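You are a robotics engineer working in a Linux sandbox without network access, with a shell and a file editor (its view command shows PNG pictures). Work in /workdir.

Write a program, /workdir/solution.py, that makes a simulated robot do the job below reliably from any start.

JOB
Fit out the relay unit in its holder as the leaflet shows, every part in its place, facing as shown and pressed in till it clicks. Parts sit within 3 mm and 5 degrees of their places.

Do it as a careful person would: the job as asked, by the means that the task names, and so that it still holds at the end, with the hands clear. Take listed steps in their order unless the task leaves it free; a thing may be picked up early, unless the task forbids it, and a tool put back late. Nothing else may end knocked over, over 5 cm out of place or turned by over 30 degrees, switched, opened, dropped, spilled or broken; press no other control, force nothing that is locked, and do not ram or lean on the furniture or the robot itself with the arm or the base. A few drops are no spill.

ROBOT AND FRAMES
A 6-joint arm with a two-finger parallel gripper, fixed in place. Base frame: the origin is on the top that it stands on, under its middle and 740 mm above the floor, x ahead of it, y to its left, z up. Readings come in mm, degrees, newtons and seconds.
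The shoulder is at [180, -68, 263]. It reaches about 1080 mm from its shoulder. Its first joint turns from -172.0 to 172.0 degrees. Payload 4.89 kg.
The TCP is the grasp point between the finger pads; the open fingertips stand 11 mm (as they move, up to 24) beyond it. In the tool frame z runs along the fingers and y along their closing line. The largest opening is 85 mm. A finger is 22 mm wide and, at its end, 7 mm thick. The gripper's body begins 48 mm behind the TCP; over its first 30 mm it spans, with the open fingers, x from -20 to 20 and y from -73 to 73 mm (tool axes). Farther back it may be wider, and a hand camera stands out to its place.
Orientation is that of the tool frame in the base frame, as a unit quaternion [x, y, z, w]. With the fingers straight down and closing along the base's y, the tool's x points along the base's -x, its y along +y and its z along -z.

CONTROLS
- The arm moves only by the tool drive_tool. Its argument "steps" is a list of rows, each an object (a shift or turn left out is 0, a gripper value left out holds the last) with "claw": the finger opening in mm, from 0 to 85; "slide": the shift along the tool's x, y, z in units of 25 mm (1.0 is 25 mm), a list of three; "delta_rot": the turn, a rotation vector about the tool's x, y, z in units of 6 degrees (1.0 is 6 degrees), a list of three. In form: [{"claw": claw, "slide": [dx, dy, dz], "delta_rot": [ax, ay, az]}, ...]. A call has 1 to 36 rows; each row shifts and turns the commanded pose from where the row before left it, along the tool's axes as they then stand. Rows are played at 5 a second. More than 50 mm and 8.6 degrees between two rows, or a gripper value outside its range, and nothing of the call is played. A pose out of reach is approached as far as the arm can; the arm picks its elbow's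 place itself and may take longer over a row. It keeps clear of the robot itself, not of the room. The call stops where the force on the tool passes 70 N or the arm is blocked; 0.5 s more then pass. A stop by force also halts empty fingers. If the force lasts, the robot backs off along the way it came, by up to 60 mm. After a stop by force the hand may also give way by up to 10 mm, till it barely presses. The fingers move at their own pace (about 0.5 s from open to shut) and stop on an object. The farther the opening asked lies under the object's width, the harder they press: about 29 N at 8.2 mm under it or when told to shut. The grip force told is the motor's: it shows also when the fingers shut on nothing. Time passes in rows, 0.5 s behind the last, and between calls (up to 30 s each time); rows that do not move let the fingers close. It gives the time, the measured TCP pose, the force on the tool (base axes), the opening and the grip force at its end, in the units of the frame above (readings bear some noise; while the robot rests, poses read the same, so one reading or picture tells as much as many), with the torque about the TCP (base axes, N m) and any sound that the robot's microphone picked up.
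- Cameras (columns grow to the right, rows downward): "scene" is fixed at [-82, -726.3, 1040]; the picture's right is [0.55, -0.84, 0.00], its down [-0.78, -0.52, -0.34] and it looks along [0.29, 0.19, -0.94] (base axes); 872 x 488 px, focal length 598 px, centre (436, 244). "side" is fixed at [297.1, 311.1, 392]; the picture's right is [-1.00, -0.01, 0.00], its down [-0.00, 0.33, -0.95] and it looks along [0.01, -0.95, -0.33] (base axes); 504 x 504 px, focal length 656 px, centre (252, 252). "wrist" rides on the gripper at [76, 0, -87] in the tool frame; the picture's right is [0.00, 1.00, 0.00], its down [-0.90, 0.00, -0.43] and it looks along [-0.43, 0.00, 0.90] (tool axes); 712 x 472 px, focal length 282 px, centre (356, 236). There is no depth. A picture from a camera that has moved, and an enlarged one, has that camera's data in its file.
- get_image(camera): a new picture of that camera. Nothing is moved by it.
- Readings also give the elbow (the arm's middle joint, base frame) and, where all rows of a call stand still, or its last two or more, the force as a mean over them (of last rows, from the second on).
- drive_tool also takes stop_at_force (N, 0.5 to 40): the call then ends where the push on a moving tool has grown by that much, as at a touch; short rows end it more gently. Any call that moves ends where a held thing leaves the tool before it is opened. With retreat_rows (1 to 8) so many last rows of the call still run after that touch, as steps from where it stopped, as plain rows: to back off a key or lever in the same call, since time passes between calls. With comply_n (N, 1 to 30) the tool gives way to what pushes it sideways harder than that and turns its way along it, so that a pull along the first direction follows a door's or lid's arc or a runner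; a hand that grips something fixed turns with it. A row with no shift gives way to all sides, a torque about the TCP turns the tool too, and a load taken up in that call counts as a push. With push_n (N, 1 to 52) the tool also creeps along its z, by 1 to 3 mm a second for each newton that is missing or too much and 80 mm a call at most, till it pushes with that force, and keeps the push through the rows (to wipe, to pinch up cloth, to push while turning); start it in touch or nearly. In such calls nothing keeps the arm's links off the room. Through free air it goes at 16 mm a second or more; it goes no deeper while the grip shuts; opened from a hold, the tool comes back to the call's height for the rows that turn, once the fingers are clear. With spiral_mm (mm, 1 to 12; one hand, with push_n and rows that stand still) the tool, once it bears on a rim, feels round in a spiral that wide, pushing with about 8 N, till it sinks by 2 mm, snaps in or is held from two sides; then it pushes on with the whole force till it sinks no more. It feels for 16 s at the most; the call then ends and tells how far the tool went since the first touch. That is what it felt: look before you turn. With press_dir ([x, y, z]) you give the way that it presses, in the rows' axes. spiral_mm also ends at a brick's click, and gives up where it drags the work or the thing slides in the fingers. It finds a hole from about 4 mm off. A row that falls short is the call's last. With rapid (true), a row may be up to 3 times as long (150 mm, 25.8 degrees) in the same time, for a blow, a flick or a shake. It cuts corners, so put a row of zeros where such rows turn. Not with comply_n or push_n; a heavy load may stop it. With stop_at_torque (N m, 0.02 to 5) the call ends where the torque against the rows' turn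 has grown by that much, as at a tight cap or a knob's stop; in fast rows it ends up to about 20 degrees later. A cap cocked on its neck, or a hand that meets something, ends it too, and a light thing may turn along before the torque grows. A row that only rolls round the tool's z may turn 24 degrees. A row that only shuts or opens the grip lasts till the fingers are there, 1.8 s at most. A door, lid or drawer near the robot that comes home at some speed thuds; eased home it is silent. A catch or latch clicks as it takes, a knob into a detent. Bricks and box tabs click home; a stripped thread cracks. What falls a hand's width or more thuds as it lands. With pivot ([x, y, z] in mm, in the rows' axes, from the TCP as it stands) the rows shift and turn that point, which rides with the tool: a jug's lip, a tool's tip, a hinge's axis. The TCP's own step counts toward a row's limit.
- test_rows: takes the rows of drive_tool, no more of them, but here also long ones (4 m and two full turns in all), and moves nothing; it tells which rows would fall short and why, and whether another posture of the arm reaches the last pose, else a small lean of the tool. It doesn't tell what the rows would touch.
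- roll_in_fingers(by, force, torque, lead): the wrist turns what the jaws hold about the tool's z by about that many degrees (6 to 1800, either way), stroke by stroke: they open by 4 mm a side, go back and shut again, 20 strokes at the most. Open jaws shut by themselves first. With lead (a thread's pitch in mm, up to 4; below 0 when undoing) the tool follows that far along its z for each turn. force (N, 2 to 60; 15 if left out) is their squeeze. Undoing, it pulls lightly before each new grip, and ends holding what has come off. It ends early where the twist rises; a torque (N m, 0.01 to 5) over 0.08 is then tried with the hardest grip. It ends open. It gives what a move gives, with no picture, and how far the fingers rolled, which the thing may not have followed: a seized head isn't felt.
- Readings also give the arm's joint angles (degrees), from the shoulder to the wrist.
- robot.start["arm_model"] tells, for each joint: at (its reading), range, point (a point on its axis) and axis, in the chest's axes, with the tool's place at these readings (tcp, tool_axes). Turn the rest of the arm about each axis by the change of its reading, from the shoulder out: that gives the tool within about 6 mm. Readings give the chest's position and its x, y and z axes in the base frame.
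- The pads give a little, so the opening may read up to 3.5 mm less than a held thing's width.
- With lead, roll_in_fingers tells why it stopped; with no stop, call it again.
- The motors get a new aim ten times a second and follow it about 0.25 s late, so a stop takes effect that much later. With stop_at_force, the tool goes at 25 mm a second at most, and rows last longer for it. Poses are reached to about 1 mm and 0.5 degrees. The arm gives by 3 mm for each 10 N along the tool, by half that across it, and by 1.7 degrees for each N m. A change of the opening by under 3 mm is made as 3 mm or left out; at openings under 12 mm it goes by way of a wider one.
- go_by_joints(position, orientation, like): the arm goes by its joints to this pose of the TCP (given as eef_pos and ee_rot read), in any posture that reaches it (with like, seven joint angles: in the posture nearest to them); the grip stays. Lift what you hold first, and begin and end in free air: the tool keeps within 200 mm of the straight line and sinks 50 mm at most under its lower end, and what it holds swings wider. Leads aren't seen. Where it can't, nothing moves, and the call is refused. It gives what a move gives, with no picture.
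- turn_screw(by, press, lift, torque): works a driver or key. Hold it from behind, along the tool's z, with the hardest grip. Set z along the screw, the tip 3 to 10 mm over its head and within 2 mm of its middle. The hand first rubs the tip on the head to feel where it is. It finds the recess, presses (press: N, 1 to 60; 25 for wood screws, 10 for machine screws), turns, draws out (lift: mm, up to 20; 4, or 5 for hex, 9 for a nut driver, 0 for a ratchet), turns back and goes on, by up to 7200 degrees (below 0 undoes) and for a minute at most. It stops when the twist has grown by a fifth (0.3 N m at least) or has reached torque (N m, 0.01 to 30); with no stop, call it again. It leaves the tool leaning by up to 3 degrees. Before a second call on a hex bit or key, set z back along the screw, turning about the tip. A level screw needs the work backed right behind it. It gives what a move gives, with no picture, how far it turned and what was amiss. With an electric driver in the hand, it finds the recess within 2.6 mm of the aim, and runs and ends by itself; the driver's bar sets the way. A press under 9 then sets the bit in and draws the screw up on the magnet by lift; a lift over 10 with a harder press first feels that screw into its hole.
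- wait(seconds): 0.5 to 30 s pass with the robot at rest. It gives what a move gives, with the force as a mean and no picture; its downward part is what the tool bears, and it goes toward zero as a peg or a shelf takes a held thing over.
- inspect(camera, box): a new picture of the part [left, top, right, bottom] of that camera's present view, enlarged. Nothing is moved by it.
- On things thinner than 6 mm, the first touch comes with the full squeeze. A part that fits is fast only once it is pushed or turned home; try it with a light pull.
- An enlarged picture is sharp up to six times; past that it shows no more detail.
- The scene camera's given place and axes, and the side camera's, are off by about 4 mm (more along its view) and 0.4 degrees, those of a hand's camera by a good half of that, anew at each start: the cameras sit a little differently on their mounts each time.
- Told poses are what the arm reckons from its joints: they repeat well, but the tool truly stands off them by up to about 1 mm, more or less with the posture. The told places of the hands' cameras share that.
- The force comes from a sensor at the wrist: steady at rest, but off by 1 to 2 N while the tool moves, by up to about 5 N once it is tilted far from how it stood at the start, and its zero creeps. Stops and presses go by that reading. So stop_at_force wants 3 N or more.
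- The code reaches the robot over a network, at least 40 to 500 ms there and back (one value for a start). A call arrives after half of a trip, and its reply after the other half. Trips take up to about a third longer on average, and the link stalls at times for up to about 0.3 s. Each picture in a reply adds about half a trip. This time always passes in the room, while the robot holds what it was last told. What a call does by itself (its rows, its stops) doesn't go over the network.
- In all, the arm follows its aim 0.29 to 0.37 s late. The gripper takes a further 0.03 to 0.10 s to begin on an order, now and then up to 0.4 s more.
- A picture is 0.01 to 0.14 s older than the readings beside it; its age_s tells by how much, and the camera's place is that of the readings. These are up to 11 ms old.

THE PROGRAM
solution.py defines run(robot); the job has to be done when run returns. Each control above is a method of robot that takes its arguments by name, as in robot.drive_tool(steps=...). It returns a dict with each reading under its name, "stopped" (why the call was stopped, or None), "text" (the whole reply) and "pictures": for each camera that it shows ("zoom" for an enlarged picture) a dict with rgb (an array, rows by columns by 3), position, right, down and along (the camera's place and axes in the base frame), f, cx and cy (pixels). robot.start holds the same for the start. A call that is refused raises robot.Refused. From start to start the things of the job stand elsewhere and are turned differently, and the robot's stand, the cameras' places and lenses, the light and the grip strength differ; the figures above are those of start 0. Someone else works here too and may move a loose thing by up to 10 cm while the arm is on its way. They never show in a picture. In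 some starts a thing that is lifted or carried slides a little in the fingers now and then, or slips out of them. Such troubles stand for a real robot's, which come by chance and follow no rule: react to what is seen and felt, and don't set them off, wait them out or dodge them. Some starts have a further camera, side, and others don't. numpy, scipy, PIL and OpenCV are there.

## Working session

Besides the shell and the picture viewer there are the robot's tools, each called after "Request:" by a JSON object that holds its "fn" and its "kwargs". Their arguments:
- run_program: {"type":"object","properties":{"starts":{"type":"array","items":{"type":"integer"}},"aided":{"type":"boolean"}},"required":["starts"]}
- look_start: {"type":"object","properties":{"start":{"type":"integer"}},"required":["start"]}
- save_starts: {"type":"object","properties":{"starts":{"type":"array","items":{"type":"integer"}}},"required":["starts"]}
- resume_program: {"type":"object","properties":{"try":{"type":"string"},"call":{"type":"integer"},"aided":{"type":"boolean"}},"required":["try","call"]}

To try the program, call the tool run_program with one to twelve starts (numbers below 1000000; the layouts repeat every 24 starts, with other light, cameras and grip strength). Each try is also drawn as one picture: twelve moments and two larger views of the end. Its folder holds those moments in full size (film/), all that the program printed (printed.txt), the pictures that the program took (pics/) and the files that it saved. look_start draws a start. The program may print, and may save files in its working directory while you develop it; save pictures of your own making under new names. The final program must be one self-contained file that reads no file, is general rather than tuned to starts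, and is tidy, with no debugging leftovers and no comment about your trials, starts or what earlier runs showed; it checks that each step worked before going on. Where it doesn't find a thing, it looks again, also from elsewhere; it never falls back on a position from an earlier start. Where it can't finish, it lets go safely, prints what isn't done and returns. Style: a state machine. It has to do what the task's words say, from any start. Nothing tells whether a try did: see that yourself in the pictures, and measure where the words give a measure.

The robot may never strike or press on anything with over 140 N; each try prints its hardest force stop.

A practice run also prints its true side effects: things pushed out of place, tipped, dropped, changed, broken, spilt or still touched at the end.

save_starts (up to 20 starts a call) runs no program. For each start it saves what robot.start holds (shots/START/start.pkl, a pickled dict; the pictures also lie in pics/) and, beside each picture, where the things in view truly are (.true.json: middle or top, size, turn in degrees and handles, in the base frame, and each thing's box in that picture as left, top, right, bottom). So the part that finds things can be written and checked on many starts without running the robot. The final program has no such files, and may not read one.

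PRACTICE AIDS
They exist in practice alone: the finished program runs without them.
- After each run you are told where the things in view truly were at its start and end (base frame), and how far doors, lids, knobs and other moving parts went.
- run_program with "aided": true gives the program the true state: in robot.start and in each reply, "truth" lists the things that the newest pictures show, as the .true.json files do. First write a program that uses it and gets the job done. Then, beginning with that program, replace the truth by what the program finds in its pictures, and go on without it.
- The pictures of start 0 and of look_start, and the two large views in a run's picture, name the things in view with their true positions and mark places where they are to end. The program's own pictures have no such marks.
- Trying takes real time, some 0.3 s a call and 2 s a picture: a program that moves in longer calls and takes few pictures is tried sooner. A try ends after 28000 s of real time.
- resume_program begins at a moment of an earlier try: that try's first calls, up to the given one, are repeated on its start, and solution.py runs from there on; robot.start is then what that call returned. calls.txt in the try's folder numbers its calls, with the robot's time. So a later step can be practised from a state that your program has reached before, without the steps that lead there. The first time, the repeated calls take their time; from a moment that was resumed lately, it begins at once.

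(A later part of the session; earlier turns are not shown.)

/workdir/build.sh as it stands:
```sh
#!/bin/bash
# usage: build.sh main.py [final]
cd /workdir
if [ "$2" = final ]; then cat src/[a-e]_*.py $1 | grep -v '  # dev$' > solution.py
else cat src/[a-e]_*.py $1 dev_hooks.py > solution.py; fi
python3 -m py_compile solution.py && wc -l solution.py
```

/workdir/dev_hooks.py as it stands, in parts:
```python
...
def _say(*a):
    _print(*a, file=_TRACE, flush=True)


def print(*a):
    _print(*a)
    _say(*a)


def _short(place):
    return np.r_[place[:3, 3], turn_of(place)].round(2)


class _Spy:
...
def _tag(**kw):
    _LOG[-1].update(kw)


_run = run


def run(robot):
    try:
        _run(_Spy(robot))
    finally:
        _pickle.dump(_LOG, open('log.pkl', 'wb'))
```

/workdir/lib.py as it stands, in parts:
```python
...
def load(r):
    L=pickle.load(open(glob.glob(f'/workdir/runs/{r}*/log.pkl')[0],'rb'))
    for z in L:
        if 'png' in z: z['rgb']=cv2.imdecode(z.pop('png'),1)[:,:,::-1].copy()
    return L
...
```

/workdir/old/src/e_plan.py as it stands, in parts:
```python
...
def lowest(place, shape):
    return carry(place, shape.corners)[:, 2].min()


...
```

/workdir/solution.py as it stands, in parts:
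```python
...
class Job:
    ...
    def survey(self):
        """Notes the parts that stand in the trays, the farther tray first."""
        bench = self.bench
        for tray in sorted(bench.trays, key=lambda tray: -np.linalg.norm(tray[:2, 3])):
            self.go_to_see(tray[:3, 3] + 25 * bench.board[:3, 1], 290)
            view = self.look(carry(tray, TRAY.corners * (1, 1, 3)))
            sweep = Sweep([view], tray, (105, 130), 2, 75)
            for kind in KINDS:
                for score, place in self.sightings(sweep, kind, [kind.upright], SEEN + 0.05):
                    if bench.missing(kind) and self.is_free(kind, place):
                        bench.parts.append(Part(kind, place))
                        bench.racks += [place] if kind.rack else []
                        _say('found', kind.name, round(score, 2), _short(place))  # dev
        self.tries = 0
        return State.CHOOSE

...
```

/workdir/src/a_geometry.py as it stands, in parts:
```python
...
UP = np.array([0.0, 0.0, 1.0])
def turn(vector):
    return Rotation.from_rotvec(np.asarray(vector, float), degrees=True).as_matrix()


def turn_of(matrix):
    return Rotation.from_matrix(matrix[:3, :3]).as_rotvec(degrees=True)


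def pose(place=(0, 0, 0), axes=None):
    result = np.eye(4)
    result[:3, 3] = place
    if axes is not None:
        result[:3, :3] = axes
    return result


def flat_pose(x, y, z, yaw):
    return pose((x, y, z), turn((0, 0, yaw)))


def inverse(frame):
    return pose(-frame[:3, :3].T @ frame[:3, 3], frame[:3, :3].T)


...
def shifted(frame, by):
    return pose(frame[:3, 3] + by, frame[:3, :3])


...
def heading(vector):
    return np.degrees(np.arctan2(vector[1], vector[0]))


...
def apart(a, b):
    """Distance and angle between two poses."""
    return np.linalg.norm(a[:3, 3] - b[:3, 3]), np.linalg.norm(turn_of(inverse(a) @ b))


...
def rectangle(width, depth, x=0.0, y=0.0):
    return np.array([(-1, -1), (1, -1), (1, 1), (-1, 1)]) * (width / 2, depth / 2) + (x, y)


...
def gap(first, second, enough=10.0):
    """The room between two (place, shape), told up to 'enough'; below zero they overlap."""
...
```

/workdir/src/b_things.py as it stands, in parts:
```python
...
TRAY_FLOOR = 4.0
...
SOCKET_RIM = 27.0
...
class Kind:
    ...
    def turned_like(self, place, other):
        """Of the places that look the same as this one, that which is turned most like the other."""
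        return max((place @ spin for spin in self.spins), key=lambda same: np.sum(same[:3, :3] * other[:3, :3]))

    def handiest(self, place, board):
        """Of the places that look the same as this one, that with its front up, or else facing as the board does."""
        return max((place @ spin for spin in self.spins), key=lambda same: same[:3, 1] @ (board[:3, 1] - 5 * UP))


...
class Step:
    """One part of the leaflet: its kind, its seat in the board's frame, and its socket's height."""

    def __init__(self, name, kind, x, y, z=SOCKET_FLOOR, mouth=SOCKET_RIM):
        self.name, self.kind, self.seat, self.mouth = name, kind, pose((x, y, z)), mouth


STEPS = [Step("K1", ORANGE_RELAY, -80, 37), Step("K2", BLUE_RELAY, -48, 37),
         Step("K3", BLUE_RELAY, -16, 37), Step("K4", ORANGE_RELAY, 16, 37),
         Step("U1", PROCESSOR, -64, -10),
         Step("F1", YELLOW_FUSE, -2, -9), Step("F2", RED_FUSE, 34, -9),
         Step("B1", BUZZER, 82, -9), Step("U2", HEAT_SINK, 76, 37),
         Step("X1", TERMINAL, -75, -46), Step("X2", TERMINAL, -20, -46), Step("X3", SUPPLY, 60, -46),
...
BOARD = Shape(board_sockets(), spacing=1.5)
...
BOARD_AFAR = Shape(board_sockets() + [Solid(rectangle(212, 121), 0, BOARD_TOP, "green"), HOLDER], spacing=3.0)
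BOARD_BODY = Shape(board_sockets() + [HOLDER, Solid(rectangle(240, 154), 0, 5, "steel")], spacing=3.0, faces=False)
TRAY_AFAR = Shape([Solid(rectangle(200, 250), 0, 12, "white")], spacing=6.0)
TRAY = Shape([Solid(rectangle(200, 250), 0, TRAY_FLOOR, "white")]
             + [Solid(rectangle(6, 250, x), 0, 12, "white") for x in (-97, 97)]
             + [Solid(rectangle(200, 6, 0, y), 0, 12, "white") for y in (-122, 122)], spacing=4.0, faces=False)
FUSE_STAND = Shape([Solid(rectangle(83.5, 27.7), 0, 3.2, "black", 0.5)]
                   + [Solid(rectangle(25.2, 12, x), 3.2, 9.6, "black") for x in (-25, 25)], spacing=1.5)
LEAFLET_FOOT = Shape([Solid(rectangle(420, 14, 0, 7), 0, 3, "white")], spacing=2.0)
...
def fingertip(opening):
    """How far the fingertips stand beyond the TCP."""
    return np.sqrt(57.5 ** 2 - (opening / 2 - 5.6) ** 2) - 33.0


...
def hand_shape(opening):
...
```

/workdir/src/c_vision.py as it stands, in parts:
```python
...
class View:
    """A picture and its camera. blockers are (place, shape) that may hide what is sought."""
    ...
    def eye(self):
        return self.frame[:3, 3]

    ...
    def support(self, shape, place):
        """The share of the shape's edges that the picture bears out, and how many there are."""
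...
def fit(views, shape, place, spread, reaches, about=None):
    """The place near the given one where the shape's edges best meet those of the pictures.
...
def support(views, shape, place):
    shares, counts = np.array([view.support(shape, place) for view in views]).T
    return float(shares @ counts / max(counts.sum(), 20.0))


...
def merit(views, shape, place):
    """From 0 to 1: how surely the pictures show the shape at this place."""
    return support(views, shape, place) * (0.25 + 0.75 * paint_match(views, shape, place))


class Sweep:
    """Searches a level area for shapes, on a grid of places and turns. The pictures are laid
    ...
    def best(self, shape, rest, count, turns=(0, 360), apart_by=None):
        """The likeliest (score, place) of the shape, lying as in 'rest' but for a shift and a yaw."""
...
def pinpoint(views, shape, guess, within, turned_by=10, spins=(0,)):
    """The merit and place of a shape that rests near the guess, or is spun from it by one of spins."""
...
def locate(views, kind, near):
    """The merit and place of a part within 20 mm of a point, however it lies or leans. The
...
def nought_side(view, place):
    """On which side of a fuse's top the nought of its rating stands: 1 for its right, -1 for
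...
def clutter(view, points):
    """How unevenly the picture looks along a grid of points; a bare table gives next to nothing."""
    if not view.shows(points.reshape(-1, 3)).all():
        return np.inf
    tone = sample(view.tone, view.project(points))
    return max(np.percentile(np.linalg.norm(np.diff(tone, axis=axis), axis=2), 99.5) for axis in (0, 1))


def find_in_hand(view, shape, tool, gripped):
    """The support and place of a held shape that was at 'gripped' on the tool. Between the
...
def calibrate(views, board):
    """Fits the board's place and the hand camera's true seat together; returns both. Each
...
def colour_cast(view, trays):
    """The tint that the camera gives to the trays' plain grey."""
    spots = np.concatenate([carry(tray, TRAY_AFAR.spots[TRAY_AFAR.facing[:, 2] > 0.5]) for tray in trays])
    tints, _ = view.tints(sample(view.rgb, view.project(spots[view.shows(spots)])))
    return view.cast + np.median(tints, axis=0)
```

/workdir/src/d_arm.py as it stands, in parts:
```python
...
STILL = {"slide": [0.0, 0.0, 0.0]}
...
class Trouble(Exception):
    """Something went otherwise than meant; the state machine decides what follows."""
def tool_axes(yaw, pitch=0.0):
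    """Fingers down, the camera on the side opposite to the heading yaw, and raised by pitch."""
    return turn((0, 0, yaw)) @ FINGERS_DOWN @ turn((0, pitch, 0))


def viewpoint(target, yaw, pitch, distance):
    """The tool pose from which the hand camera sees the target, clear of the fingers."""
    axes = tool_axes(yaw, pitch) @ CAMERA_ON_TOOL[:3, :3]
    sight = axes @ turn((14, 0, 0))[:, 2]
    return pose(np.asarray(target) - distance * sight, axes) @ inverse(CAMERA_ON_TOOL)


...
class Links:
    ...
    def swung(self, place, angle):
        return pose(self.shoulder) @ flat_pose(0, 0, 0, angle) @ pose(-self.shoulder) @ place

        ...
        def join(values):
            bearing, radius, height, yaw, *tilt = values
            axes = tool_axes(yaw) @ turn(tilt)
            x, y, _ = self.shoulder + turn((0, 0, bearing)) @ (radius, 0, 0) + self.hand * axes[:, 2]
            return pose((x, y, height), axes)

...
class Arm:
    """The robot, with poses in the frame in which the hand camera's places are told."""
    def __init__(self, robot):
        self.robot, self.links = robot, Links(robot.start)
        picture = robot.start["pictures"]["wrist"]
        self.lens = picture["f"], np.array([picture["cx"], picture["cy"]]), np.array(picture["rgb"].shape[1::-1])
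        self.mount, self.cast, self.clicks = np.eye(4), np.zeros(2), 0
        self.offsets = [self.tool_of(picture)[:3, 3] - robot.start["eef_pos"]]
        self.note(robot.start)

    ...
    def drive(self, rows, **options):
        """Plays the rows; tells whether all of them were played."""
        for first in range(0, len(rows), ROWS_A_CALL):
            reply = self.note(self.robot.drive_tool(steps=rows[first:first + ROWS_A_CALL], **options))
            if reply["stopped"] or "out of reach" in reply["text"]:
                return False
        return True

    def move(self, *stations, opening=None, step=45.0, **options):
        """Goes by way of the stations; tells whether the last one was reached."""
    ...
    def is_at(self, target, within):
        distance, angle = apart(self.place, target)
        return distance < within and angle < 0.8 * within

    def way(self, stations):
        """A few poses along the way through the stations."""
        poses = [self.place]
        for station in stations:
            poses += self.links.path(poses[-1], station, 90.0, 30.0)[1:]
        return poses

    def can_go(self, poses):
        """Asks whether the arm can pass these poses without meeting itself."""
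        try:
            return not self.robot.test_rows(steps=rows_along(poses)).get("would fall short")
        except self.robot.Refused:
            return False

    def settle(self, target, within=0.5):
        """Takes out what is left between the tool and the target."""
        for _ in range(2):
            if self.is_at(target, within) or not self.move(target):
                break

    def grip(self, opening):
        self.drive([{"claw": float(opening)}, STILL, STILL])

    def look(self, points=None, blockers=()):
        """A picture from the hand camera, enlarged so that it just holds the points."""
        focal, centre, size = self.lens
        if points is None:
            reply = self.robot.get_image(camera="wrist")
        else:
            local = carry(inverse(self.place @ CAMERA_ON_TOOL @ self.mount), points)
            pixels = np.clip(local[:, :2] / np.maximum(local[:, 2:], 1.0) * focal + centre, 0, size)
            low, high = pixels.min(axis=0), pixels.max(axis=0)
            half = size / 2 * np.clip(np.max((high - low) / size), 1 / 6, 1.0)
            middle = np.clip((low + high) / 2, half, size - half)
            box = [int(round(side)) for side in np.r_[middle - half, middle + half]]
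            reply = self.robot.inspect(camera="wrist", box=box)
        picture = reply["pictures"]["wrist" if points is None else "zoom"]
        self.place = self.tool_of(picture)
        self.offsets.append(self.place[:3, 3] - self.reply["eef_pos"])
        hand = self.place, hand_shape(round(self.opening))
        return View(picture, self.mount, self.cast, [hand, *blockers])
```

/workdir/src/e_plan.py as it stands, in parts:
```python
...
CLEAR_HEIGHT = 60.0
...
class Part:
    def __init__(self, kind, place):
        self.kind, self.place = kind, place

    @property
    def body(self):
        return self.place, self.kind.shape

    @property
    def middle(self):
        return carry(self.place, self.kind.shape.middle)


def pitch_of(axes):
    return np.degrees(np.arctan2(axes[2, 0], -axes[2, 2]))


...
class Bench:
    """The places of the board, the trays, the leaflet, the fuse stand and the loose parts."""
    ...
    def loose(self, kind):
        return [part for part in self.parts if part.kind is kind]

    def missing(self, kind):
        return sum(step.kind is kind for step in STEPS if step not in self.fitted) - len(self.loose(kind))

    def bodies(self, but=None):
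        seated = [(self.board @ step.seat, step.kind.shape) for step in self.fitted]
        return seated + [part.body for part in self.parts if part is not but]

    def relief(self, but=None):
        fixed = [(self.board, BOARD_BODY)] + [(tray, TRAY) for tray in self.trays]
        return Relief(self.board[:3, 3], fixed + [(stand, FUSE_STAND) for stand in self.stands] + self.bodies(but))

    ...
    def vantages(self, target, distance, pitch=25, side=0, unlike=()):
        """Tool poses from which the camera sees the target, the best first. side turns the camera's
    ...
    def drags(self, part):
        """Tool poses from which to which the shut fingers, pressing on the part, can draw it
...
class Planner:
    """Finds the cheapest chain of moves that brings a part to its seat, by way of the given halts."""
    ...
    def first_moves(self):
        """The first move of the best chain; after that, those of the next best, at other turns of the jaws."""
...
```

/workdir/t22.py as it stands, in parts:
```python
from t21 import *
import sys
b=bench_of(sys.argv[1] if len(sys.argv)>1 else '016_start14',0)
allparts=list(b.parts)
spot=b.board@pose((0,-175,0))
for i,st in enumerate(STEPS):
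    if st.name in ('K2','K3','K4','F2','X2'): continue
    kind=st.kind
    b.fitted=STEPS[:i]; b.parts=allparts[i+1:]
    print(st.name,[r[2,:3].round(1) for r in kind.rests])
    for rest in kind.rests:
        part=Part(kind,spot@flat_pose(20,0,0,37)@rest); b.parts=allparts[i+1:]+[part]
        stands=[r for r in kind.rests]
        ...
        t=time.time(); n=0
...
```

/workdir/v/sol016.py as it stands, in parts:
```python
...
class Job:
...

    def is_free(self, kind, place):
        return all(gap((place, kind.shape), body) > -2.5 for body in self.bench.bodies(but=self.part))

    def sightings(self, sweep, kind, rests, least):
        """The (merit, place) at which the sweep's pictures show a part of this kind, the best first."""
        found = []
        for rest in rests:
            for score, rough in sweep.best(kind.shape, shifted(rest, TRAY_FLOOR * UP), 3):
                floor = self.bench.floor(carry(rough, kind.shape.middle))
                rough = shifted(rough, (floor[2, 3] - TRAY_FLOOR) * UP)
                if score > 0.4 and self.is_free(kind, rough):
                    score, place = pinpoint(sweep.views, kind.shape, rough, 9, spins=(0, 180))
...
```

```bash
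cd /workdir && cat > main.py <<'EOF'


# --------------------------------------------------------------------------------------
# The job
# --------------------------------------------------------------------------------------

SEEN = 0.55
PUSHES = (15, 25, 35, 45)
TRIES_A_STEP = 12
KINDS = sorted(dict.fromkeys(step.kind for step in STEPS), key=lambda kind: -kind.shape.radius)


class State(Enum):
    FIND_UNIT = auto()
    MEASURE = auto()
    SURVEY = auto()
    CHOOSE = auto()
    SEARCH = auto()
    FIND_ROOM = auto()
    DRAG = auto()
    APPROACH = auto()
    GRASP = auto()
    CARRY = auto()
    SET_DOWN = auto()
    ALIGN = auto()
    PRESS = auto()
    RELEASE = auto()
    TAMP = auto()
    RECOVER = auto()
    LEAVE = auto()
    END = auto()


# Where to go on after trouble in a state; from all others it is RECOVER.
AFTER_TROUBLE = {State.FIND_UNIT: State.FIND_UNIT, State.MEASURE: State.FIND_UNIT,
                 State.SURVEY: State.SURVEY, State.SEARCH: State.SURVEY}


def surround(place, shape, margin):
    """Points round the shape, for framing a picture."""
    corners = carry(place, shape.corners)
    return np.concatenate([corners + margin * np.array([x, y, 0]) for x, y in rectangle(2, 2)])


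def square(middle, side):
    return middle + np.c_[rectangle(side, side), np.zeros(4)]


class Job:
    """The state machine. Each state is the method of that name, and returns the next state."""

    def __init__(self, robot):
        self.robot, self.arm = robot, Arm(robot)
        self.bench, self.fitted, self.tries = None, [], 0
        self.part = self.move = self.in_hand = self.gripped = self.last_seen = None
        self.ruled_out, self.clicks, self.handlings = [], 0, 0

    def run(self):
        state = State.FIND_UNIT
        while state is not State.END:
            _say('>>', state.name, STEPS[min(len(self.fitted), 12)].name)  # dev
            try:
                state = getattr(self, state.name.lower())()
            except (Trouble, self.robot.Refused) as trouble:
                print(f"{self.step.name}, {state.name.lower()}: {trouble}")
                self.tries += 1
                state = AFTER_TROUBLE.get(state, State.RECOVER) if self.tries < TRIES_A_STEP else State.LEAVE

    @property
    def step(self):
        return STEPS[len(self.fitted)]

    @property
    def seat(self):
        return self.bench.board @ self.step.seat

    # ---- Moving and looking ----

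    def raised(self, tool, level=CLEAR_HEIGHT):
        """The tool pose, lifted till the hand and its load are above the level."""
        bottom = lowest(tool, hand_shape(round(self.arm.opening)))
        if self.in_hand is not None:
            bottom = min(bottom, lowest(tool @ self.in_hand, self.part.kind.shape))
        return shifted(tool, UP * max(0.0, level - bottom))

    def route(self, target):
        return self.raised(self.arm.place), self.raised(target), target

    def passable(self, *stations):
        poses = self.arm.way(stations)
        return all(map(self.bench.spares_leaflet, poses[1:])) and self.arm.can_go(poses)

    def go(self, *stations, **options):
        if not self.arm.move(*stations, **options):
            raise Trouble(self.arm.reply["stopped"] or "the arm fell short")

    def look(self, points):
        view = self.arm.look(points, self.bench.bodies(but=self.part))
        _tag(step=self.step.name, opening=self.arm.opening, mount=self.arm.mount, cast=self.arm.cast, in_hand=self.in_hand, board=self.bench.board, place=self.part and self.part.place)  # dev
        return view

    def see(self, points, distance, **wishes):
        """Goes to where the camera sees the points, and takes a picture of them."""
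        for tool in self.bench.vantages(points.mean(axis=0), distance, **wishes)[:12]:
            if self.passable(*self.route(tool)):
                self.go(*self.route(tool))
                return self.look(points)
        raise Trouble("no way to a viewpoint")

    # ---- Finding things ----

    def find_unit(self):
        """Finds the board from afar, then the trays and the leaflet from above it."""
        arm = self.arm
        table = pose(arm.links.shoulder * (1, 1, 0))
        views = View(self.robot.get_image(camera="scene")["pictures"]["scene"]), arm.look()
        guesses = [guess for view in views for guess in Sweep([view], table, (950, 950), 6, 140).best(BOARD_AFAR, np.eye(4), 12)]
        _, board = max(guesses, key=lambda guess: guess[0] - sum(apart(guess[1], wrong)[0] < 60 for wrong in self.ruled_out))
        above = viewpoint(carry(board, (0, 50, 0)), heading(board[:3, 1]), 15 - 10 * (self.tries % 3), 450)
        swing = arm.links.swing(above[:3, 3]) - arm.links.swing(arm.place[:3, 3])
        high = shifted(arm.place, UP * max(0.0, 320 - arm.place[2, 3]))
        for share in (0, 0.2, 0.35, 0.5, 0.75):
            if arm.can_go(arm.way((arm.links.swung(high, share * swing), above))):
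                self.go(arm.links.swung(high, share * swing), above, opening=12)
                break
        view = arm.look()
        _tag(tag='over')  # dev
        score, nearer = Sweep([view], board, (80, 80), 3, 140).best(BOARD_AFAR, np.eye(4), 1)[0]
        if score < 0.5:
            self.ruled_out.append(board)
            raise Trouble("the relay unit isn't there")
        board = nearer
        scores, trays = zip(*Sweep([view], board, (450, 250), 6, 170).best(TRAY_AFAR, np.eye(4), 2, (-90, 90)))
        _say('board', score, 'trays', scores)  # dev
        if min(scores) < 0.5:
            raise Trouble("a tray doesn't show")
        arm.cast = view.cast = colour_cast(view, trays)
        view.blockers += [(board, BOARD_BODY)] + [(tray, TRAY_AFAR) for tray in trays]
        _, leaflet = Sweep([view], board @ pose((0, 190, 0)), (200, 90), 4, 220).best(LEAFLET_FOOT, np.eye(4), 1, (-30, 30))[0]
        _say('leaflet', _short(inverse(board) @ leaflet))  # dev
        self.bench = Bench(arm.links, board, trays, leaflet, self.fitted)
        return State.MEASURE

    def measure(self):
        """Looks at the board from several sides, for its exact place and the camera's."""
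        bench, views = self.bench, []
        for along, side, pitch, distance in ((0, 0, 25, 260), (-50, 0, -5, 160), (50, -90, -12, 170),
                                             (-40, -90, 20, 170), (0, -140, 15, 200)):
            tool = viewpoint(carry(bench.board, (along, 0, 25)), heading(bench.board[:3, 1]) + side, pitch, distance)
            if self.passable(*self.route(tool)):
                self.go(*self.route(tool))
                views.append(self.look(surround(bench.board, BOARD, 6)))
        if len(views) < 3:
            raise Trouble("too few views of the board")
        board, mount = calibrate(views, bench.board)
        _say('board', _short(board), 'mount', _short(mount), 'cast', self.arm.cast, len(views), support(views, BOARD, board))  # dev
        if support(views, BOARD, board) < 0.5:
            raise Trouble("the sockets don't show clearly")
        bench.board, self.arm.mount = board, mount
        return State.SURVEY

    def survey(self):
        """Notes what stands in the trays, the farther tray first."""
        bench, stands = self.bench, []
        self.part, bench.parts = None, []
        for tray in sorted(bench.trays, key=lambda tray: -np.linalg.norm(tray[:2, 3])):
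            sweep = Sweep([self.see(carry(tray, TRAY.corners * (1, 1, 3)), 290)], tray, (105, 130), 2, 75)
            for kind in KINDS:
                for score, place in self.sightings(sweep, kind, [shifted(kind.upright, TRAY_FLOOR * UP)]):
                    if score > SEEN + 0.05 and bench.missing(kind) and bench.is_free(kind, place):
                        bench.parts.append(Part(kind, kind.handiest(place, tray if kind.rack else bench.board)))
                        _say('found', kind.name, round(score, 2), _short(bench.parts[-1].place))  # dev
            _, stand = sweep.best(FUSE_STAND, pose(TRAY_FLOOR * UP), 1, (0, 180))[0]
            stands.append(pinpoint(sweep.views, FUSE_STAND, stand, 9))
            _say('stand', round(stands[-1][0], 2), _short(stands[-1][1]))  # dev
        bench.stands = [stand for score, stand in stands if score > 0.4]
        return State.CHOOSE

    def sightings(self, sweep, kind, rests):
        """The (merit, place) at which the sweep's picture may show a part of this kind, the best first."""
        roughs = [option for rest in rests for option in sweep.best(kind.shape, rest, 4)]
        roughs = [rough for score, rough in sorted(roughs, key=lambda option: -option[0])
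                  if score > 0.3 and self.bench.is_free(kind, rough)]
        return sorted((pinpoint(sweep.views, kind.shape, rough, 9, spins=(0, 180)) for rough in roughs[:12]),
                      key=lambda option: -option[0])

    def search(self):
        """Looks for a part of the kind that is due: where it was last, then farther off."""
        bench, kind, examined = self.bench, self.step.kind, []
        self.part = None
        for spot in bench.search_spots(self.last_seen):
            view = self.see(square(spot, 260), 290, pitch=15, side=(0, -70, 70)[self.tries % 3])
            _tag(tag='search')  # dev
            floors = [TRAY_FLOOR] + [SOCKET_RIM] * bool(np.linalg.norm(spot - bench.board[:3, 3]) < 220)
            rests = [shifted(rest, floor * UP) for floor in floors for rest in [kind.upright, *kind.rests]]
            found = self.sightings(Sweep([view], pose(spot), (160, 160), 2, 80), kind, rests)
            _say('search', [(round(m, 2), _short(p)) for m, p in found[:4]])  # dev
            for score, place in found[:4]:
                middle = carry(place, kind.shape.middle)
                if score > 0.3 and all(np.linalg.norm((middle - other)[:2]) > 15 for other in examined):
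                    examined.append(middle)
                    if self.examine(kind, middle):
                        return State.CHOOSE
        self.tries += 3
        raise Trouble(f"no {kind.name} is to be seen")

    def examine(self, kind, near):
        """Looks at a spot from three sides, and notes the part if it lies there."""
        views, points = [], square(near, 2 * kind.shape.radius + 40)
        for pitch, side in ((11, 0), (-15, -60), (-15, 60)):
            views.append(self.see(points, 170 + kind.shape.radius, pitch=pitch, side=side, unlike=views))
            _tag(tag='close', near=near)  # dev
        score, place = locate(views, kind, near)
        _say('close', round(score, 2), _short(place), place[2, :3], lowest(place, kind.shape))  # dev
        if score > SEEN and self.bench.is_free(kind, place):
            self.bench.parts.append(Part(kind, kind.handiest(place, self.bench.board)))
            return True
        return False

    def find_room(self):
        """Finds a bare stretch of the table in front of the board, on which to turn a part over."""
        patch = np.moveaxis(np.mgrid[-55:56:2.5, -55:56:2.5, 0:1], 0, -1)[:, :, 0]
        for along in (0, -80, 80):
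            spot = self.bench.board @ pose((along, -170, 0))
            unevenness = clutter(self.see(carry(spot, square(np.zeros(3), 120)), 260), carry(spot, patch))
            _say('clutter', unevenness)  # dev
            if unevenness < 1.5:
                self.bench.bare_spot = spot
                return State.CHOOSE
        raise Trouble("the table in front of the board isn't bare")

    def forget_part(self, near):
        self.bench.parts.remove(self.part)
        self.part, self.in_hand, self.last_seen = None, None, near

    # ---- Taking a part ----

    def choose(self):
        """Picks the part for the step that is due, and the next move for it."""
        bench, kind = self.bench, self.step.kind
        if bench.missing(kind):
            return State.SEARCH
        self.handlings += 1
        if self.handlings > 2 * TRIES_A_STEP:
            return State.LEAVE
        for self.part in sorted(bench.loose(kind), key=lambda part: (not part.stands, apart(part.place, bench.board)[0])):
            if self.part.stands and self.plan(halts=()):
                return State.APPROACH
        if bench.bare_spot is None:
            return State.FIND_ROOM
        halts = [bench.bare_spot @ flat_pose(0, 0, 0, yaw) @ rest for rest in kind.rests for yaw in range(0, 360, 45)]
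        return State.APPROACH if self.plan(halts) else State.DRAG

    def plan(self, halts):
        """Takes up the best move for the part that the arm can make, if there is any."""
        for self.move in islice(Planner(self.bench, self.part, self.seat, halts).first_moves(), 12):
            start, end = self.part.place @ self.move.tool, self.move.goal @ self.move.tool
            if self.passable(*self.route(start), self.raised(start, 90), self.raised(end, 90), end):
                _say('grasp', self.part.kind.name, _short(self.part.place), 'pitch', round(pitch_of(start)), round(pitch_of(end)), 'yaw', round(heading(start[:3, 1]) - 90), 'w', self.move.width, 'z', _short(self.move.tool)[:3], 'last', self.move.last, 'goal up', self.move.goal[2, :3])  # dev
                return True
        return False

    def drag(self):
        """Draws a part that the jaws can't get round into the open, with the shut fingers on its top."""
        arm, part = self.arm, self.part
        for start, end in self.bench.drags(part)[:12]:
            if self.passable(*self.route(start), end):
                self.go(*self.route(shifted(start, 8 * UP)), opening=0)
                arm.move(shifted(start, -2 * UP), step=1.2, stop_at_force=3)
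                pressed = shifted(arm.place, -1.5 * UP)
                arm.move(pressed, shifted(pressed, (end - start)[:3, 3]), step=3, stop_at_force=20)
                arm.move(self.raised(arm.place))
                self.forget_part(part.middle + (end - start)[:3, 3])
                return State.SEARCH
        self.forget_part(part.middle)
        self.tries += 3
        raise Trouble(f"no way to get at the {part.kind.name}")

    def turn_if_reversed(self, view):
        """Reads a fuse's rating, and tells whether the fuse faces the other way than was thought."""
        part = self.part
        _say('nought', nought_side(view, part.place)) if part.kind.rack else None  # dev
        if part.kind.rack and nought_side(view, part.place) < 0:
            part.place = part.place @ flat_pose(0, 0, 0, 180)
            return True
        return False

    def approach(self):
        """Hovers over the part and makes sure of its place."""
        part, kind = self.part, self.part.kind
        self.go(*self.route(self.raised(part.place @ self.move.tool)), opening=self.move.pick_opening)
        view = self.look(surround(*part.body, 16))
        score, place = pinpoint([view], kind.shape, part.place, 10, spins=(0, 180))
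        place = kind.turned_like(place, part.place)
        _say('hover', round(score, 2), _short(inverse(part.place) @ place))  # dev
        if score < SEEN:
            self.forget_part(part.middle)
            raise Trouble(f"the {kind.name} isn't where it was")
        distance, angle = apart(part.place, place)
        part.place = place
        return State.CHOOSE if self.turn_if_reversed(view) or distance > 4 or angle > 6 else State.GRASP

    def grasp(self):
        """Lowers the fingers round the part, checks that it is between them, and shuts them."""
        arm, part, shape = self.arm, self.part, self.part.kind.shape
        tool = part.place @ self.move.tool
        self.go(self.raised(tool), shifted(tool, 25 * UP))
        arm.move(tool, step=8, stop_at_force=8)
        view = self.look(surround(*part.body, 6))
        place = fit([view], shape, part.place, (1, 1, 0.2, 0.2, 0.2, 2), (1.0, 0.7, 0.5), pose(part.middle))
        _say('at', round(merit([view], shape, place), 2), _short(inverse(part.place) @ place), 'tool off', _short(inverse(place @ self.move.tool) @ arm.place))  # dev
        if merit([view], shape, place) < 0.4 or not arm.is_at(tool, 3.0):
            self.forget_part(part.middle)
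            raise Trouble(f"the {part.kind.name} isn't between the fingers")
        part.place, in_hand = place, inverse(arm.place) @ place
        arm.grip(0)
        if not -3.6 < arm.opening - self.move.width < 1.5:
            arm.grip(self.move.pick_opening)
            self.forget_part(part.middle)
            raise Trouble(f"the grip on the {part.kind.name} is amiss")
        self.in_hand, self.gripped, self.clicks = in_hand, in_hand, arm.clicks
        return State.CARRY

    def holds(self):
        return self.in_hand is not None and self.arm.opening > self.move.width - 3.6

    def check_grip(self):
        if not self.holds():
            raise Trouble(f"the {self.part.kind.name} slipped from the fingers")

    def carry(self):
        _mishap(self)  # dev
        self.go(*self.route(self.raised(self.move.goal @ inverse(self.in_hand))), step=30)
        self.check_grip()
        return State.ALIGN if self.move.last else State.SET_DOWN

    def sight_in_hand(self, points):
        """Measures the part in the fingers, in a picture that shows the points too."""
        arm, shape = self.arm, self.part.kind.shape
        view = self.look(np.r_[surround(arm.place @ self.in_hand, shape, 8), points])
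        share, place = find_in_hand(view, shape, arm.place, self.gripped)
        _say('held', round(share, 2), (carry(inverse(arm.place) @ place, shape.middle) - carry(self.gripped, shape.middle)).round(1), turn_of(inverse(arm.place) @ place @ inverse(self.gripped)).round(1))  # dev
        self.in_hand = inverse(arm.place) @ place
        view.blockers.append((place, shape))
        return view

    def let_go(self, place):
        """Opens the fingers, with the part at this place, and rises clear of it."""
        self.arm.grip(self.move.release_opening)
        self.part.place, self.in_hand = place, None
        self.arm.move(self.raised(self.arm.place, CLEAR_HEIGHT + 5))

    def lower_onto(self, place):
        """Lowers the part till it touches down at the place."""
        tool = place @ inverse(self.in_hand)
        self.arm.move(self.raised(tool), shifted(tool, 8 * UP), step=15)
        self.arm.move(shifted(tool, -UP), step=1.2, stop_at_force=3)

    def set_down(self):
        """Puts the part on the table, to take it anew with a better grasp."""
        self.sight_in_hand(np.empty((0, 3)))
        self.lower_onto(self.move.goal)
        self.check_grip()
        _say('down', _short(inverse(self.move.goal) @ self.arm.place @ self.in_hand))  # dev
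        self.let_go(self.move.goal)
        return State.CHOOSE

    # ---- Fitting it ----

    def sight_socket(self):
        """Measures the part in the fingers and the board under it; returns the tool's pose that seats the part."""
        view = self.sight_in_hand(carry(self.seat, square(5 * UP, 75)))
        board = fit([view], BOARD, self.bench.board, (0.7, 0.7, 0.3, 0.05, 0.05, 0.2), (1.2, 0.8, 0.5), self.seat)
        _say('board', round(support([view], BOARD, board), 2), _short(inverse(self.seat) @ board @ self.step.seat))  # dev
        self.bench.board = board
        return self.seat @ inverse(self.in_hand)

    def align(self):
        """Brings the part's foot just over its socket."""
        tool = self.sight_socket()
        self.go(self.raised(tool), shifted(tool, (self.step.depth + 8) * UP), step=15)
        self.check_grip()
        self.arm.settle(shifted(self.sight_socket(), (self.step.depth + 4) * UP))
        return State.PRESS

    def clicked(self):
        return self.arm.clicks > self.clicks

    def press(self):
        """Feels for the socket, then pushes harder by stages till the part clicks or slides in the fingers."""
        arm = self.arm
        tool = self.seat @ inverse(self.in_hand)
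        arm.tare()
        arm.move(shifted(tool, -UP), step=1.2, stop_at_force=4)
        _say('touch', _short(inverse(self.seat) @ arm.place @ self.in_hand))  # dev
        for force in PUSHES:
            if self.clicked() or arm.place[2, 3] < tool[2, 3] - 1.5:
                break
            self.check_grip()
            arm.push(force)
            _say('push', force, _short(inverse(self.seat) @ arm.place @ self.in_hand))  # dev
            if force > 20 and arm.place[2, 3] > tool[2, 3] + 4.5 and not self.clicked():
                arm.push(force, spiral_mm=4)
                print(self.step.name, 'spiral', _short(inverse(self.seat) @ arm.place @ self.in_hand))  # dev
                if arm.place[2, 3] > tool[2, 3] + 4.5 and not self.clicked():
                    raise Trouble(f"the {self.part.kind.name} didn't enter its socket")
        return State.RELEASE

    def release(self):
        """Eases the push, lets go, and looks at how the part sits."""
        shape = self.part.kind.shape
        self.arm.push(2)
        self.let_go(self.seat)
        view = self.look(surround(self.seat, shape, 10))
        place = fit([view], shape, self.seat, (0.4, 0.4, 3, 1, 1, 1), (2, 1.5, 1.0, 0.7, 0.5))
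        seen, (distance, angle) = support([view], shape, place) > SEEN, apart(place, self.seat)
        _say('seated', round(support([view], shape, place), 2), _short(inverse(self.seat) @ place))  # dev
        if not seen and not self.clicked():
            self.forget_part(self.seat[:3, 3])
            raise Trouble(f"the {self.step.kind.name} doesn't stand in its socket")
        return self.step_done() if self.clicked() and not (seen and (distance > 2 or angle > 4)) else State.TAMP

    def tamp(self):
        """Presses on the part's top with the shut fingers, till it clicks."""
        arm, kind = self.arm, self.part.kind
        tool = pose(carry(self.seat, kind.top) + fingertip(0) * UP, tool_axes(heading(self.seat[:3, 1])))
        self.go(*self.route(self.raised(tool, CLEAR_HEIGHT + 5)), opening=0)
        arm.tare()
        arm.move(shifted(tool, -UP), step=3, stop_at_force=4)
        for force in PUSHES:
            arm.push(force)
            _say('tamp', force, arm.place[2, 3] - tool[2, 3])  # dev
            if self.clicked() and arm.place[2, 3] < tool[2, 3] + 1:
                break
        home = self.clicked() or abs(arm.place[2, 3] - tool[2, 3]) < 1
        arm.move(self.raised(arm.place, CLEAR_HEIGHT + 5))
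        if not home:
            self.forget_part(self.seat[:3, 3])
            raise Trouble(f"the {kind.name} doesn't click in")
        return self.step_done()

    def step_done(self):
        self.forget_part(None)
        self.fitted.append(self.step)
        self.tries = self.handlings = 0
        return State.CHOOSE if len(self.fitted) < len(STEPS) else State.LEAVE

    # ---- When something has gone wrong, and the end ----

    def recover(self):
        """Goes on from what the hand now holds."""
        if self.in_hand is None:
            return State.CHOOSE
        self.arm.grip(0)
        if self.clicked():
            return State.RELEASE
        if self.holds():
            return State.CARRY
        self.forget_part((self.arm.place @ self.in_hand)[:3, 3])
        return State.CHOOSE

    def leave(self):
        """Puts back a part that is still held, takes the hand away, and tells what isn't done."""
        if self.holds():
            if not self.clicked():
                self.arm.move(self.raised(self.arm.place))
                self.lower_onto(self.part.place)
            self.let_go(self.part.place)
        self.arm.move(self.raised(self.arm.place, 150))
        if len(self.fitted) < len(STEPS):
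            print("Not done:", ", ".join(f"{step.kind.name} at {step.name}" for step in STEPS[len(self.fitted):]))
        return State.END


def run(robot):
    Job(robot).run()
EOF
python3 - <<'EOF'
s=open('/workdir/src/e_plan.py').read()
s=s.replace('''    @property
    def middle(self):
        return carry(self.place, self.kind.shape.middle)
''','''    @property
    def middle(self):
        return carry(self.place, self.kind.shape.middle)

    @property
    def stands(self):
        return self.place[2, 2] > 0.95
''')
s=s.replace('''    def relief(self, but=None):''','''    def is_free(self, kind, place):
        return all(gap((place, kind.shape), body) > -2.5 for body in self.bodies())

    def search_spots(self, first):
        """Points on the table from over which the whole bench shows; the nearest to 'first' lead."""
        spots = [tray[:3, 3] for tray in self.trays] + list(carry(self.board, [(0, 20, 0), (-130, -170, 0), (130, -170, 0)]))
        if first is not None:
            spots = sorted([first, *spots], key=lambda spot: np.linalg.norm(spot - first))
        return [spot * (1, 1, 0) for spot in spots]

    def relief(self, but=None):''')
open('/workdir/src/e_plan.py','w').write(s)
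s=open('/workdir/src/b_things.py').read()
s=s.replace('''    """One part of the leaflet: its kind, its seat in the board's frame, and its socket's height."""''','''    """One part of the leaflet: its kind, its seat in the board's frame, and how deep that lies in its socket."""''')
s=s.replace('''        self.name, self.kind, self.seat, self.mouth = name, kind, pose((x, y, z)), mouth''','''        self.name, self.kind, self.seat, self.depth = name, kind, pose((x, y, z)), mouth - z''')
open('/workdir/src/b_things.py','w').write(s)
s=open('/workdir/src/d_arm.py').read()
s=s.replace('''    def look(self, points=None, blockers=()):''','''    def tare(self):
        """Notes what the force sensor reads while the tool touches nothing."""
        self.idle_force = self.reply["force"][2]

    def push(self, force, **options):
        """Presses straight down."""
        self.drive([STILL] * 5, push_n=float(np.clip(force + self.idle_force, 1, 52)), press_dir=(-self.place[2, :3]).tolist(), **options)

    def look(self, points=None, blockers=()):''')
s=s.replace('''        self.mount, self.cast, self.clicks = np.eye(4), np.zeros(2), 0
''','''        self.mount, self.cast, self.clicks, self.idle_force = np.eye(4), np.zeros(2), 0, 0.0
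''')
open('/workdir/src/d_arm.py','w').write(s)
s=open('/workdir/dev_hooks.py').read()
s=s.replace('''_run = run
''','''_MISHAPS = {}


def _mishap(job):
    """Practice only: lets the part fall on purpose, to try the recovery."""
    todo = _MISHAPS.get(job.step.name)
    if todo:
        share, height, spin = todo.pop(0)
        start, end = job.arm.place @ job.in_hand, job.move.goal
        place = pose(start[:3, 3] + share * (end - start)[:3, 3], start[:3, :3] @ turn(spin))
        tool = job.raised(place @ inverse(job.in_hand), height)
        job.arm.move(job.raised(job.arm.place), job.raised(tool), tool)
        job.arm.grip(job.move.width + 10)
        job.arm.grip(0)
        job.check_grip()


_run = run
''')
open('/workdir/dev_hooks.py','w').write(s)
EOF
./build.sh main.py; sed -n '/^F1/,$p' /tmp/t22.out | grep -v '^    time\|    plan' | cut -c1-130
```

```text
1819 solution.py
F1 [array([0., 1., 0.]), array([-1.,  0.,  0.]), array([-0.,  0., -1.]), array([1., 0., 0.]), array([ 0., -1.,  0.])]
  rest up [0. 1. 0.]
      pitch 65 -25 w 19.0 tool [ 0.  18.8 31.8] open 24 25 last True goal up [-0.  0.  1.] cam [ 0.    0.9  -0.42]
  rest up [-1.  0.  0.]
      pitch 65 -25 w 5.4 tool [-13.4   0.   34.5] open 14 13 last True goal up [-0.  0.  1.] cam [-0.9  -0.   -0.42]
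  rest up [-0.  0. -1.]
      pitch 65 -25 w 5.4 tool [-20.4   0.   -3.4] open 14 14 last False goal up [-1.  0. -0.] cam [-0.9  -0.   -0.42]
      pitch 65 -25 w 5.4 tool [-13.4   0.   34.5] open 14 13 last True goal up [-0.  0.  1.] cam [-0.9  -0.   -0.42]
  rest up [1. 0. 0.]
      pitch -30 60 w 5.4 tool [19.8  0.  31.1] open 14 13 last True goal up [-0.  0.  1.] cam [-0.5   0.    0.87]
  rest up [ 0. -1.  0.]
      pitch 0 0 w 19.0 tool [  0.  -23.8  12.7] open 28 28 last False goal up [-0. -1. -0.] cam [-1. -0.  0.]
      pitch 65 -25 w 19.0 tool [  0.  -18.5  31.2] open 24 25 last True goal up [-0.  0.  1.] cam [-0.   -0.9  -0.42]
B1 [array([-0. ,  0.9,  0.5]), array([ 0. , -0.9,  0.5]), array([0., 1., 0.]), array([ 0., -1.,  0.]), array([-0.,  0., -1.]), arr
  rest up [-0.01  0.86  0.51]
      pitch -29 30 w 23.0 tool [ 0.  11.7 32.4] open 32 29 last True goal up [-0.  0.  1.] cam [-0.   -0.86  0.5 ]
  rest up [ 0.01 -0.86  0.51]
      pitch 49 -10 w 23.0 tool [ 0.  -3.7 33.2] open 32 29 last True goal up [-0.  0.  1.] cam [-0.   -0.98 -0.17]
  rest up [0.01 1.   0.  ]
      pitch 65 -25 w 23.0 tool [ 0.  12.4 31.6] open 32 29 last True goal up [-0.  0.  1.] cam [ 0.    0.9  -0.42]
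  rest up [ 0.01 -1.    0.  ]
      pitch 65 -25 w 23.0 tool [  0.  -12.4  31.6] open 32 29 last True goal up [-0.  0.  1.] cam [-0.   -0.9  -0.42]
  rest up [-0.  0. -1.]
      pitch -30 60 w 23.0 tool [  0.  -12.7  -9.8] open 32 32 last False goal up [ 0. -1.  0.] cam [-0.3  -0.4   0.87]
      pitch 65 -25 w 23.0 tool [  0.  -12.4  31.6] open 32 29 last True goal up [-0.  0.  1.] cam [-0.   -0.9  -0.42]
  rest up [0. 0. 1.]
      pitch 0 0 w 23.0 tool [-0.   0.  32.3] open 32 29 last True goal up [-0.  0.  1.] cam [-1. -0.  0.]
U2 [array([-1.,  0.,  0.]), array([1., 0., 0.]), array([-0.,  0., -1.]), array([0., 1., 0.]), array([ 0., -1.,  0.]), array([0., 0
  rest up [-1.  0.  0.]
      pitch 65 -25 w 24.0 tool [-9.1  0.  35.2] open 33 30 last True goal up [-0.  0.  1.] cam [-0.9  -0.   -0.42]
  rest up [1. 0. 0.]
      pitch -25 65 w 24.0 tool [21.5  0.  25.6] open 33 33 last False goal up [-0.  0.  1.] cam [-0.42  0.    0.91]
```

```bash
cd /workdir && pkill -f t22.py; python3 - <<'EOF'
s=open('main.py').read()
def rep(a,b):
    global s
    assert s.count(a)==1,(s.count(a),a)
    s=s.replace(a,b)
rep('''    FIND_ROOM = auto()
''','''    READ_RATING = auto()
    FIND_ROOM = auto()
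''')
rep('''                print(f"{self.step.name}, {state.name.lower()}: {trouble}")
                self.tries += 1
                state = AFTER_TROUBLE.get(state, State.RECOVER) if self.tries < TRIES_A_STEP else State.LEAVE
''','''                print(f"Trouble in {state.name}: {trouble}")
                self.tries += 1
                state = AFTER_TROUBLE.get(state, State.RECOVER)
            if self.tries >= TRIES_A_STEP and state is not State.END:
                state = State.LEAVE
        if len(self.fitted) < len(STEPS):
            print("Not done:", ", ".join(f"{step.kind.name} at {step.name}" for step in STEPS[len(self.fitted):]))
''')
rep('''                 State.SURVEY: State.SURVEY, State.SEARCH: State.SURVEY}''','''                 State.SURVEY: State.SURVEY, State.SEARCH: State.SURVEY, State.LEAVE: State.END}''')
rep('''        self.arm.move(self.raised(self.arm.place, 150))
        if len(self.fitted) < len(STEPS):
            print("Not done:", ", ".join(f"{step.kind.name} at {step.name}" for step in STEPS[len(self.fitted):]))
''','''        self.arm.move(self.raised(self.arm.place, 150))
''')
rep('''"""Puts back a part that is still held, takes the hand away, and tells what isn't done."""''','''"""Puts back a part that is still held, and takes the hand away."""''')
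rep("TRIES_A_STEP = 12","TRIES_A_STEP = 36")
rep("        self.ruled_out, self.clicks, self.handlings = [], 0, 0","        self.ruled_out, self.clicks = [], 0")
rep("        self.tries = self.handlings = 0","        self.tries = 0")
rep('''        self.handlings += 1
        if self.handlings > 2 * TRIES_A_STEP:
            return State.LEAVE
''','''        self.tries += 1
''')
rep('''            if self.part.stands and self.plan(halts=()):''','''            if not self.part.facing_known and self.part.place[2, 2] > -0.5:
                return State.READ_RATING
            if self.part.stands and self.plan(halts=()):''')
rep("side=(0, -70, 70)[self.tries % 3])","side=(0, -70, 70)[3 * self.tries // TRIES_A_STEP])")
rep('''        self.tries += 3
        raise Trouble(f"no {kind.name} is to be seen")''','''        self.tries += TRIES_A_STEP // 3
        raise Trouble(f"no {kind.name} is to be seen")''')
rep('''        self.tries += 3
        raise Trouble(f"no way to get at''','''        self.tries += TRIES_A_STEP // 3
        raise Trouble(f"no way to get at''')
rep("kind.handiest(place, tray if kind.rack else bench.board)","kind.handiest(place, bench.board)")
a=s.index("    def turn_if_reversed"); b=s.index("    def grasp(self)")
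s=s[:a]+'''    def confirm(self, view):
        """Corrects the part's place by the picture; tells whether it was nearly right."""
        part, kind = self.part, self.part.kind
        score, place = pinpoint([view], kind.shape, part.place, 10, spins=(0, 180))
        place = kind.turned_like(place, part.place)
        _say('hover', round(score, 2), _short(inverse(part.place) @ place))  # dev
        if score < SEEN:
            self.forget_part(part.middle)
            raise Trouble(f"the {kind.name} isn't where it was")
        distance, angle = apart(part.place, place)
        part.place = place
        return distance < 4 and angle < 6

    def read_rating(self):
        """Looks at a fuse's top, as only the rating on it tells which way the fuse faces."""
        part = self.part
        wishes = {} if part.stands else {"pitch": -25, "side": heading(part.place[:3, 2]) - heading(-self.bench.board[:3, 1])}
        view = self.see(surround(*part.body, 16), 160, **wishes)
        self.confirm(view)
        _say('nought', nought_side(view, part.place))  # dev
        if nought_side(view, part.place) < 0:
            part.place = part.place @ flat_pose(0, 0, 0, 180)
        part.facing_known = True
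        return State.CHOOSE

    def approach(self):
        """Hovers over the part and makes sure of its place."""
        self.go(*self.route(self.raised(self.part.place @ self.move.tool)), opening=self.move.pick_opening)
        return State.GRASP if self.confirm(self.look(surround(*self.part.body, 16))) else State.CHOOSE

'''+s[b:]
rep('''        if self.in_hand is None:
            return State.CHOOSE
        self.arm.grip(0)
        if self.clicked():
            return State.RELEASE
        if self.holds():
            return State.CARRY
        self.forget_part((self.arm.place @ self.in_hand)[:3, 3])
        return State.CHOOSE
''','''        if self.in_hand is not None:
            self.arm.grip(0)
            if self.clicked():
                return State.RELEASE
            if self.holds():
                return State.CARRY
            self.forget_part((self.arm.place @ self.in_hand)[:3, 3])
        self.arm.move(self.raised(self.arm.place))
        return State.CHOOSE
''')
open('main.py','w').write(s)
s=open('src/e_plan.py').read()
rep('''        self.kind, self.place = kind, place
''','''        self.kind, self.place, self.facing_known = kind, place, not kind.rack
''')
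open('src/e_plan.py','w').write(s)
s=open('dev_hooks.py').read()
rep('''        _run(_Spy(robot))
''','''        spy = _Spy(robot)
        if _RESUME:
            spy.start = _pickle.load(open(f'/workdir/shots/{_RESUME[0] % 24}/start.pkl', 'rb')) | {k: v for k, v in robot.start.items() if k != 'pictures'}
            spy.start['pictures'] = spy.get_image(camera='wrist')['pictures']
            job = Job(spy)
            job.fitted += STEPS[:_RESUME[1]]
            job.arm.move(job.raised(job.arm.place, 100))
            del STEPS[_RESUME[2]:]
            job.run()
        else:
            if _ONLY:
                STEPS[:] = [s for s in STEPS if s.name in _ONLY]
            _run(spy)
''')
rep("_MISHAPS = {}\n","_MISHAPS, _RESUME, _ONLY = {}, None, None\n")
open('dev_hooks.py','w').write(s)
EOF
sed -i "s/STEPS\[min(len(self.fitted), 12)\].name/STEPS[min(len(self.fitted), len(STEPS) - 1)].name/" main.py
./build.sh main.py && echo "_RESUME = (21, 5, 7)" >> solution.py
```

```text
1840 solution.py
```

Request:
{"fn": "resume_program", "kwargs": {"try": "016_start21", "call": 134, "aided": true}}

```text
start 21: the program ran to its end; ended at 463 s after 94 calls; force stops 0; side effects: none; picture: runs/020_start21/film.png
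truly, at the start (base frame, mm): power relay middle [167.0, -288.0, 18.0], turned -96.0 degrees; power relay middle [186.0, -200.0, 18.0], turned -112.0 degrees; power relay middle [236.0, -302.0, 18.0], turned -88.0 degrees; power relay middle [255.0, -214.0, 18.0], turned -107.0 degrees; blade fuse middle [208.0, -785.0, 17.0], turned -112.0 degrees; blade fuse middle [189.0, -831.0, 17.0], turned -112.0 degrees; terminal block middle [269.0, -789.0, 16.0], turned -104.0 degrees; terminal block middle [235.0, -872.0, 16.0], turned -118.0 degrees; supply block middle [320.0, -810.0, 16.0], turned -120.0 degrees; processor module middle [287.0, -888.0, 13.0], turned -107.0 degrees; heat sink middle [368.0, -829.0, 17.0], turned -100.0 degrees; buzzer middle [335.0, -908.0, 14.0], turned -112.0 degrees; relay guard middle [321.0, -275.0, 21.0], turned -100.0 degrees; leaflet middle [561.0, -496.0, 133.0], turned -83.0 degrees
truly, at the end (base frame, mm): power relay middle [309.0, -470.0, 34.0], turned -91.0 degrees; power relay middle [309.0, -534.0, 34.0], turned -91.0 degrees; power relay middle [309.0, -502.0, 34.0], turned -90.0 degrees; power relay middle [309.0, -566.0, 34.0], turned -89.0 degrees; blade fuse middle [263.0, -584.0, 30.0], turned -90.0 degrees; blade fuse middle [263.0, -548.0, 30.0], turned -91.0 degrees; terminal block middle [269.0, -789.0, 16.0], turned -104.0 degrees; terminal block middle [235.0, -872.0, 16.0], turned -118.0 degrees; supply block middle [320.0, -810.0, 16.0], turned -120.0 degrees; processor module middle [262.0, -486.0, 29.0], turned -89.0 degrees; heat sink middle [368.0, -829.0, 17.0], turned -100.0 degrees; buzzer middle [335.0, -908.0, 14.0], turned -112.0 degrees; relay guard middle [321.0, -275.0, 21.0], turned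 -100.0 degrees; relay unit middle [273.0, -550.0, 18.0], turned -90.0 degrees; fuse stand middle [198.0, -808.0, 9.0], turned -112.0 degrees; small parts tray middle [272.0, -839.0, 6.0], turned -112.0 degrees
```

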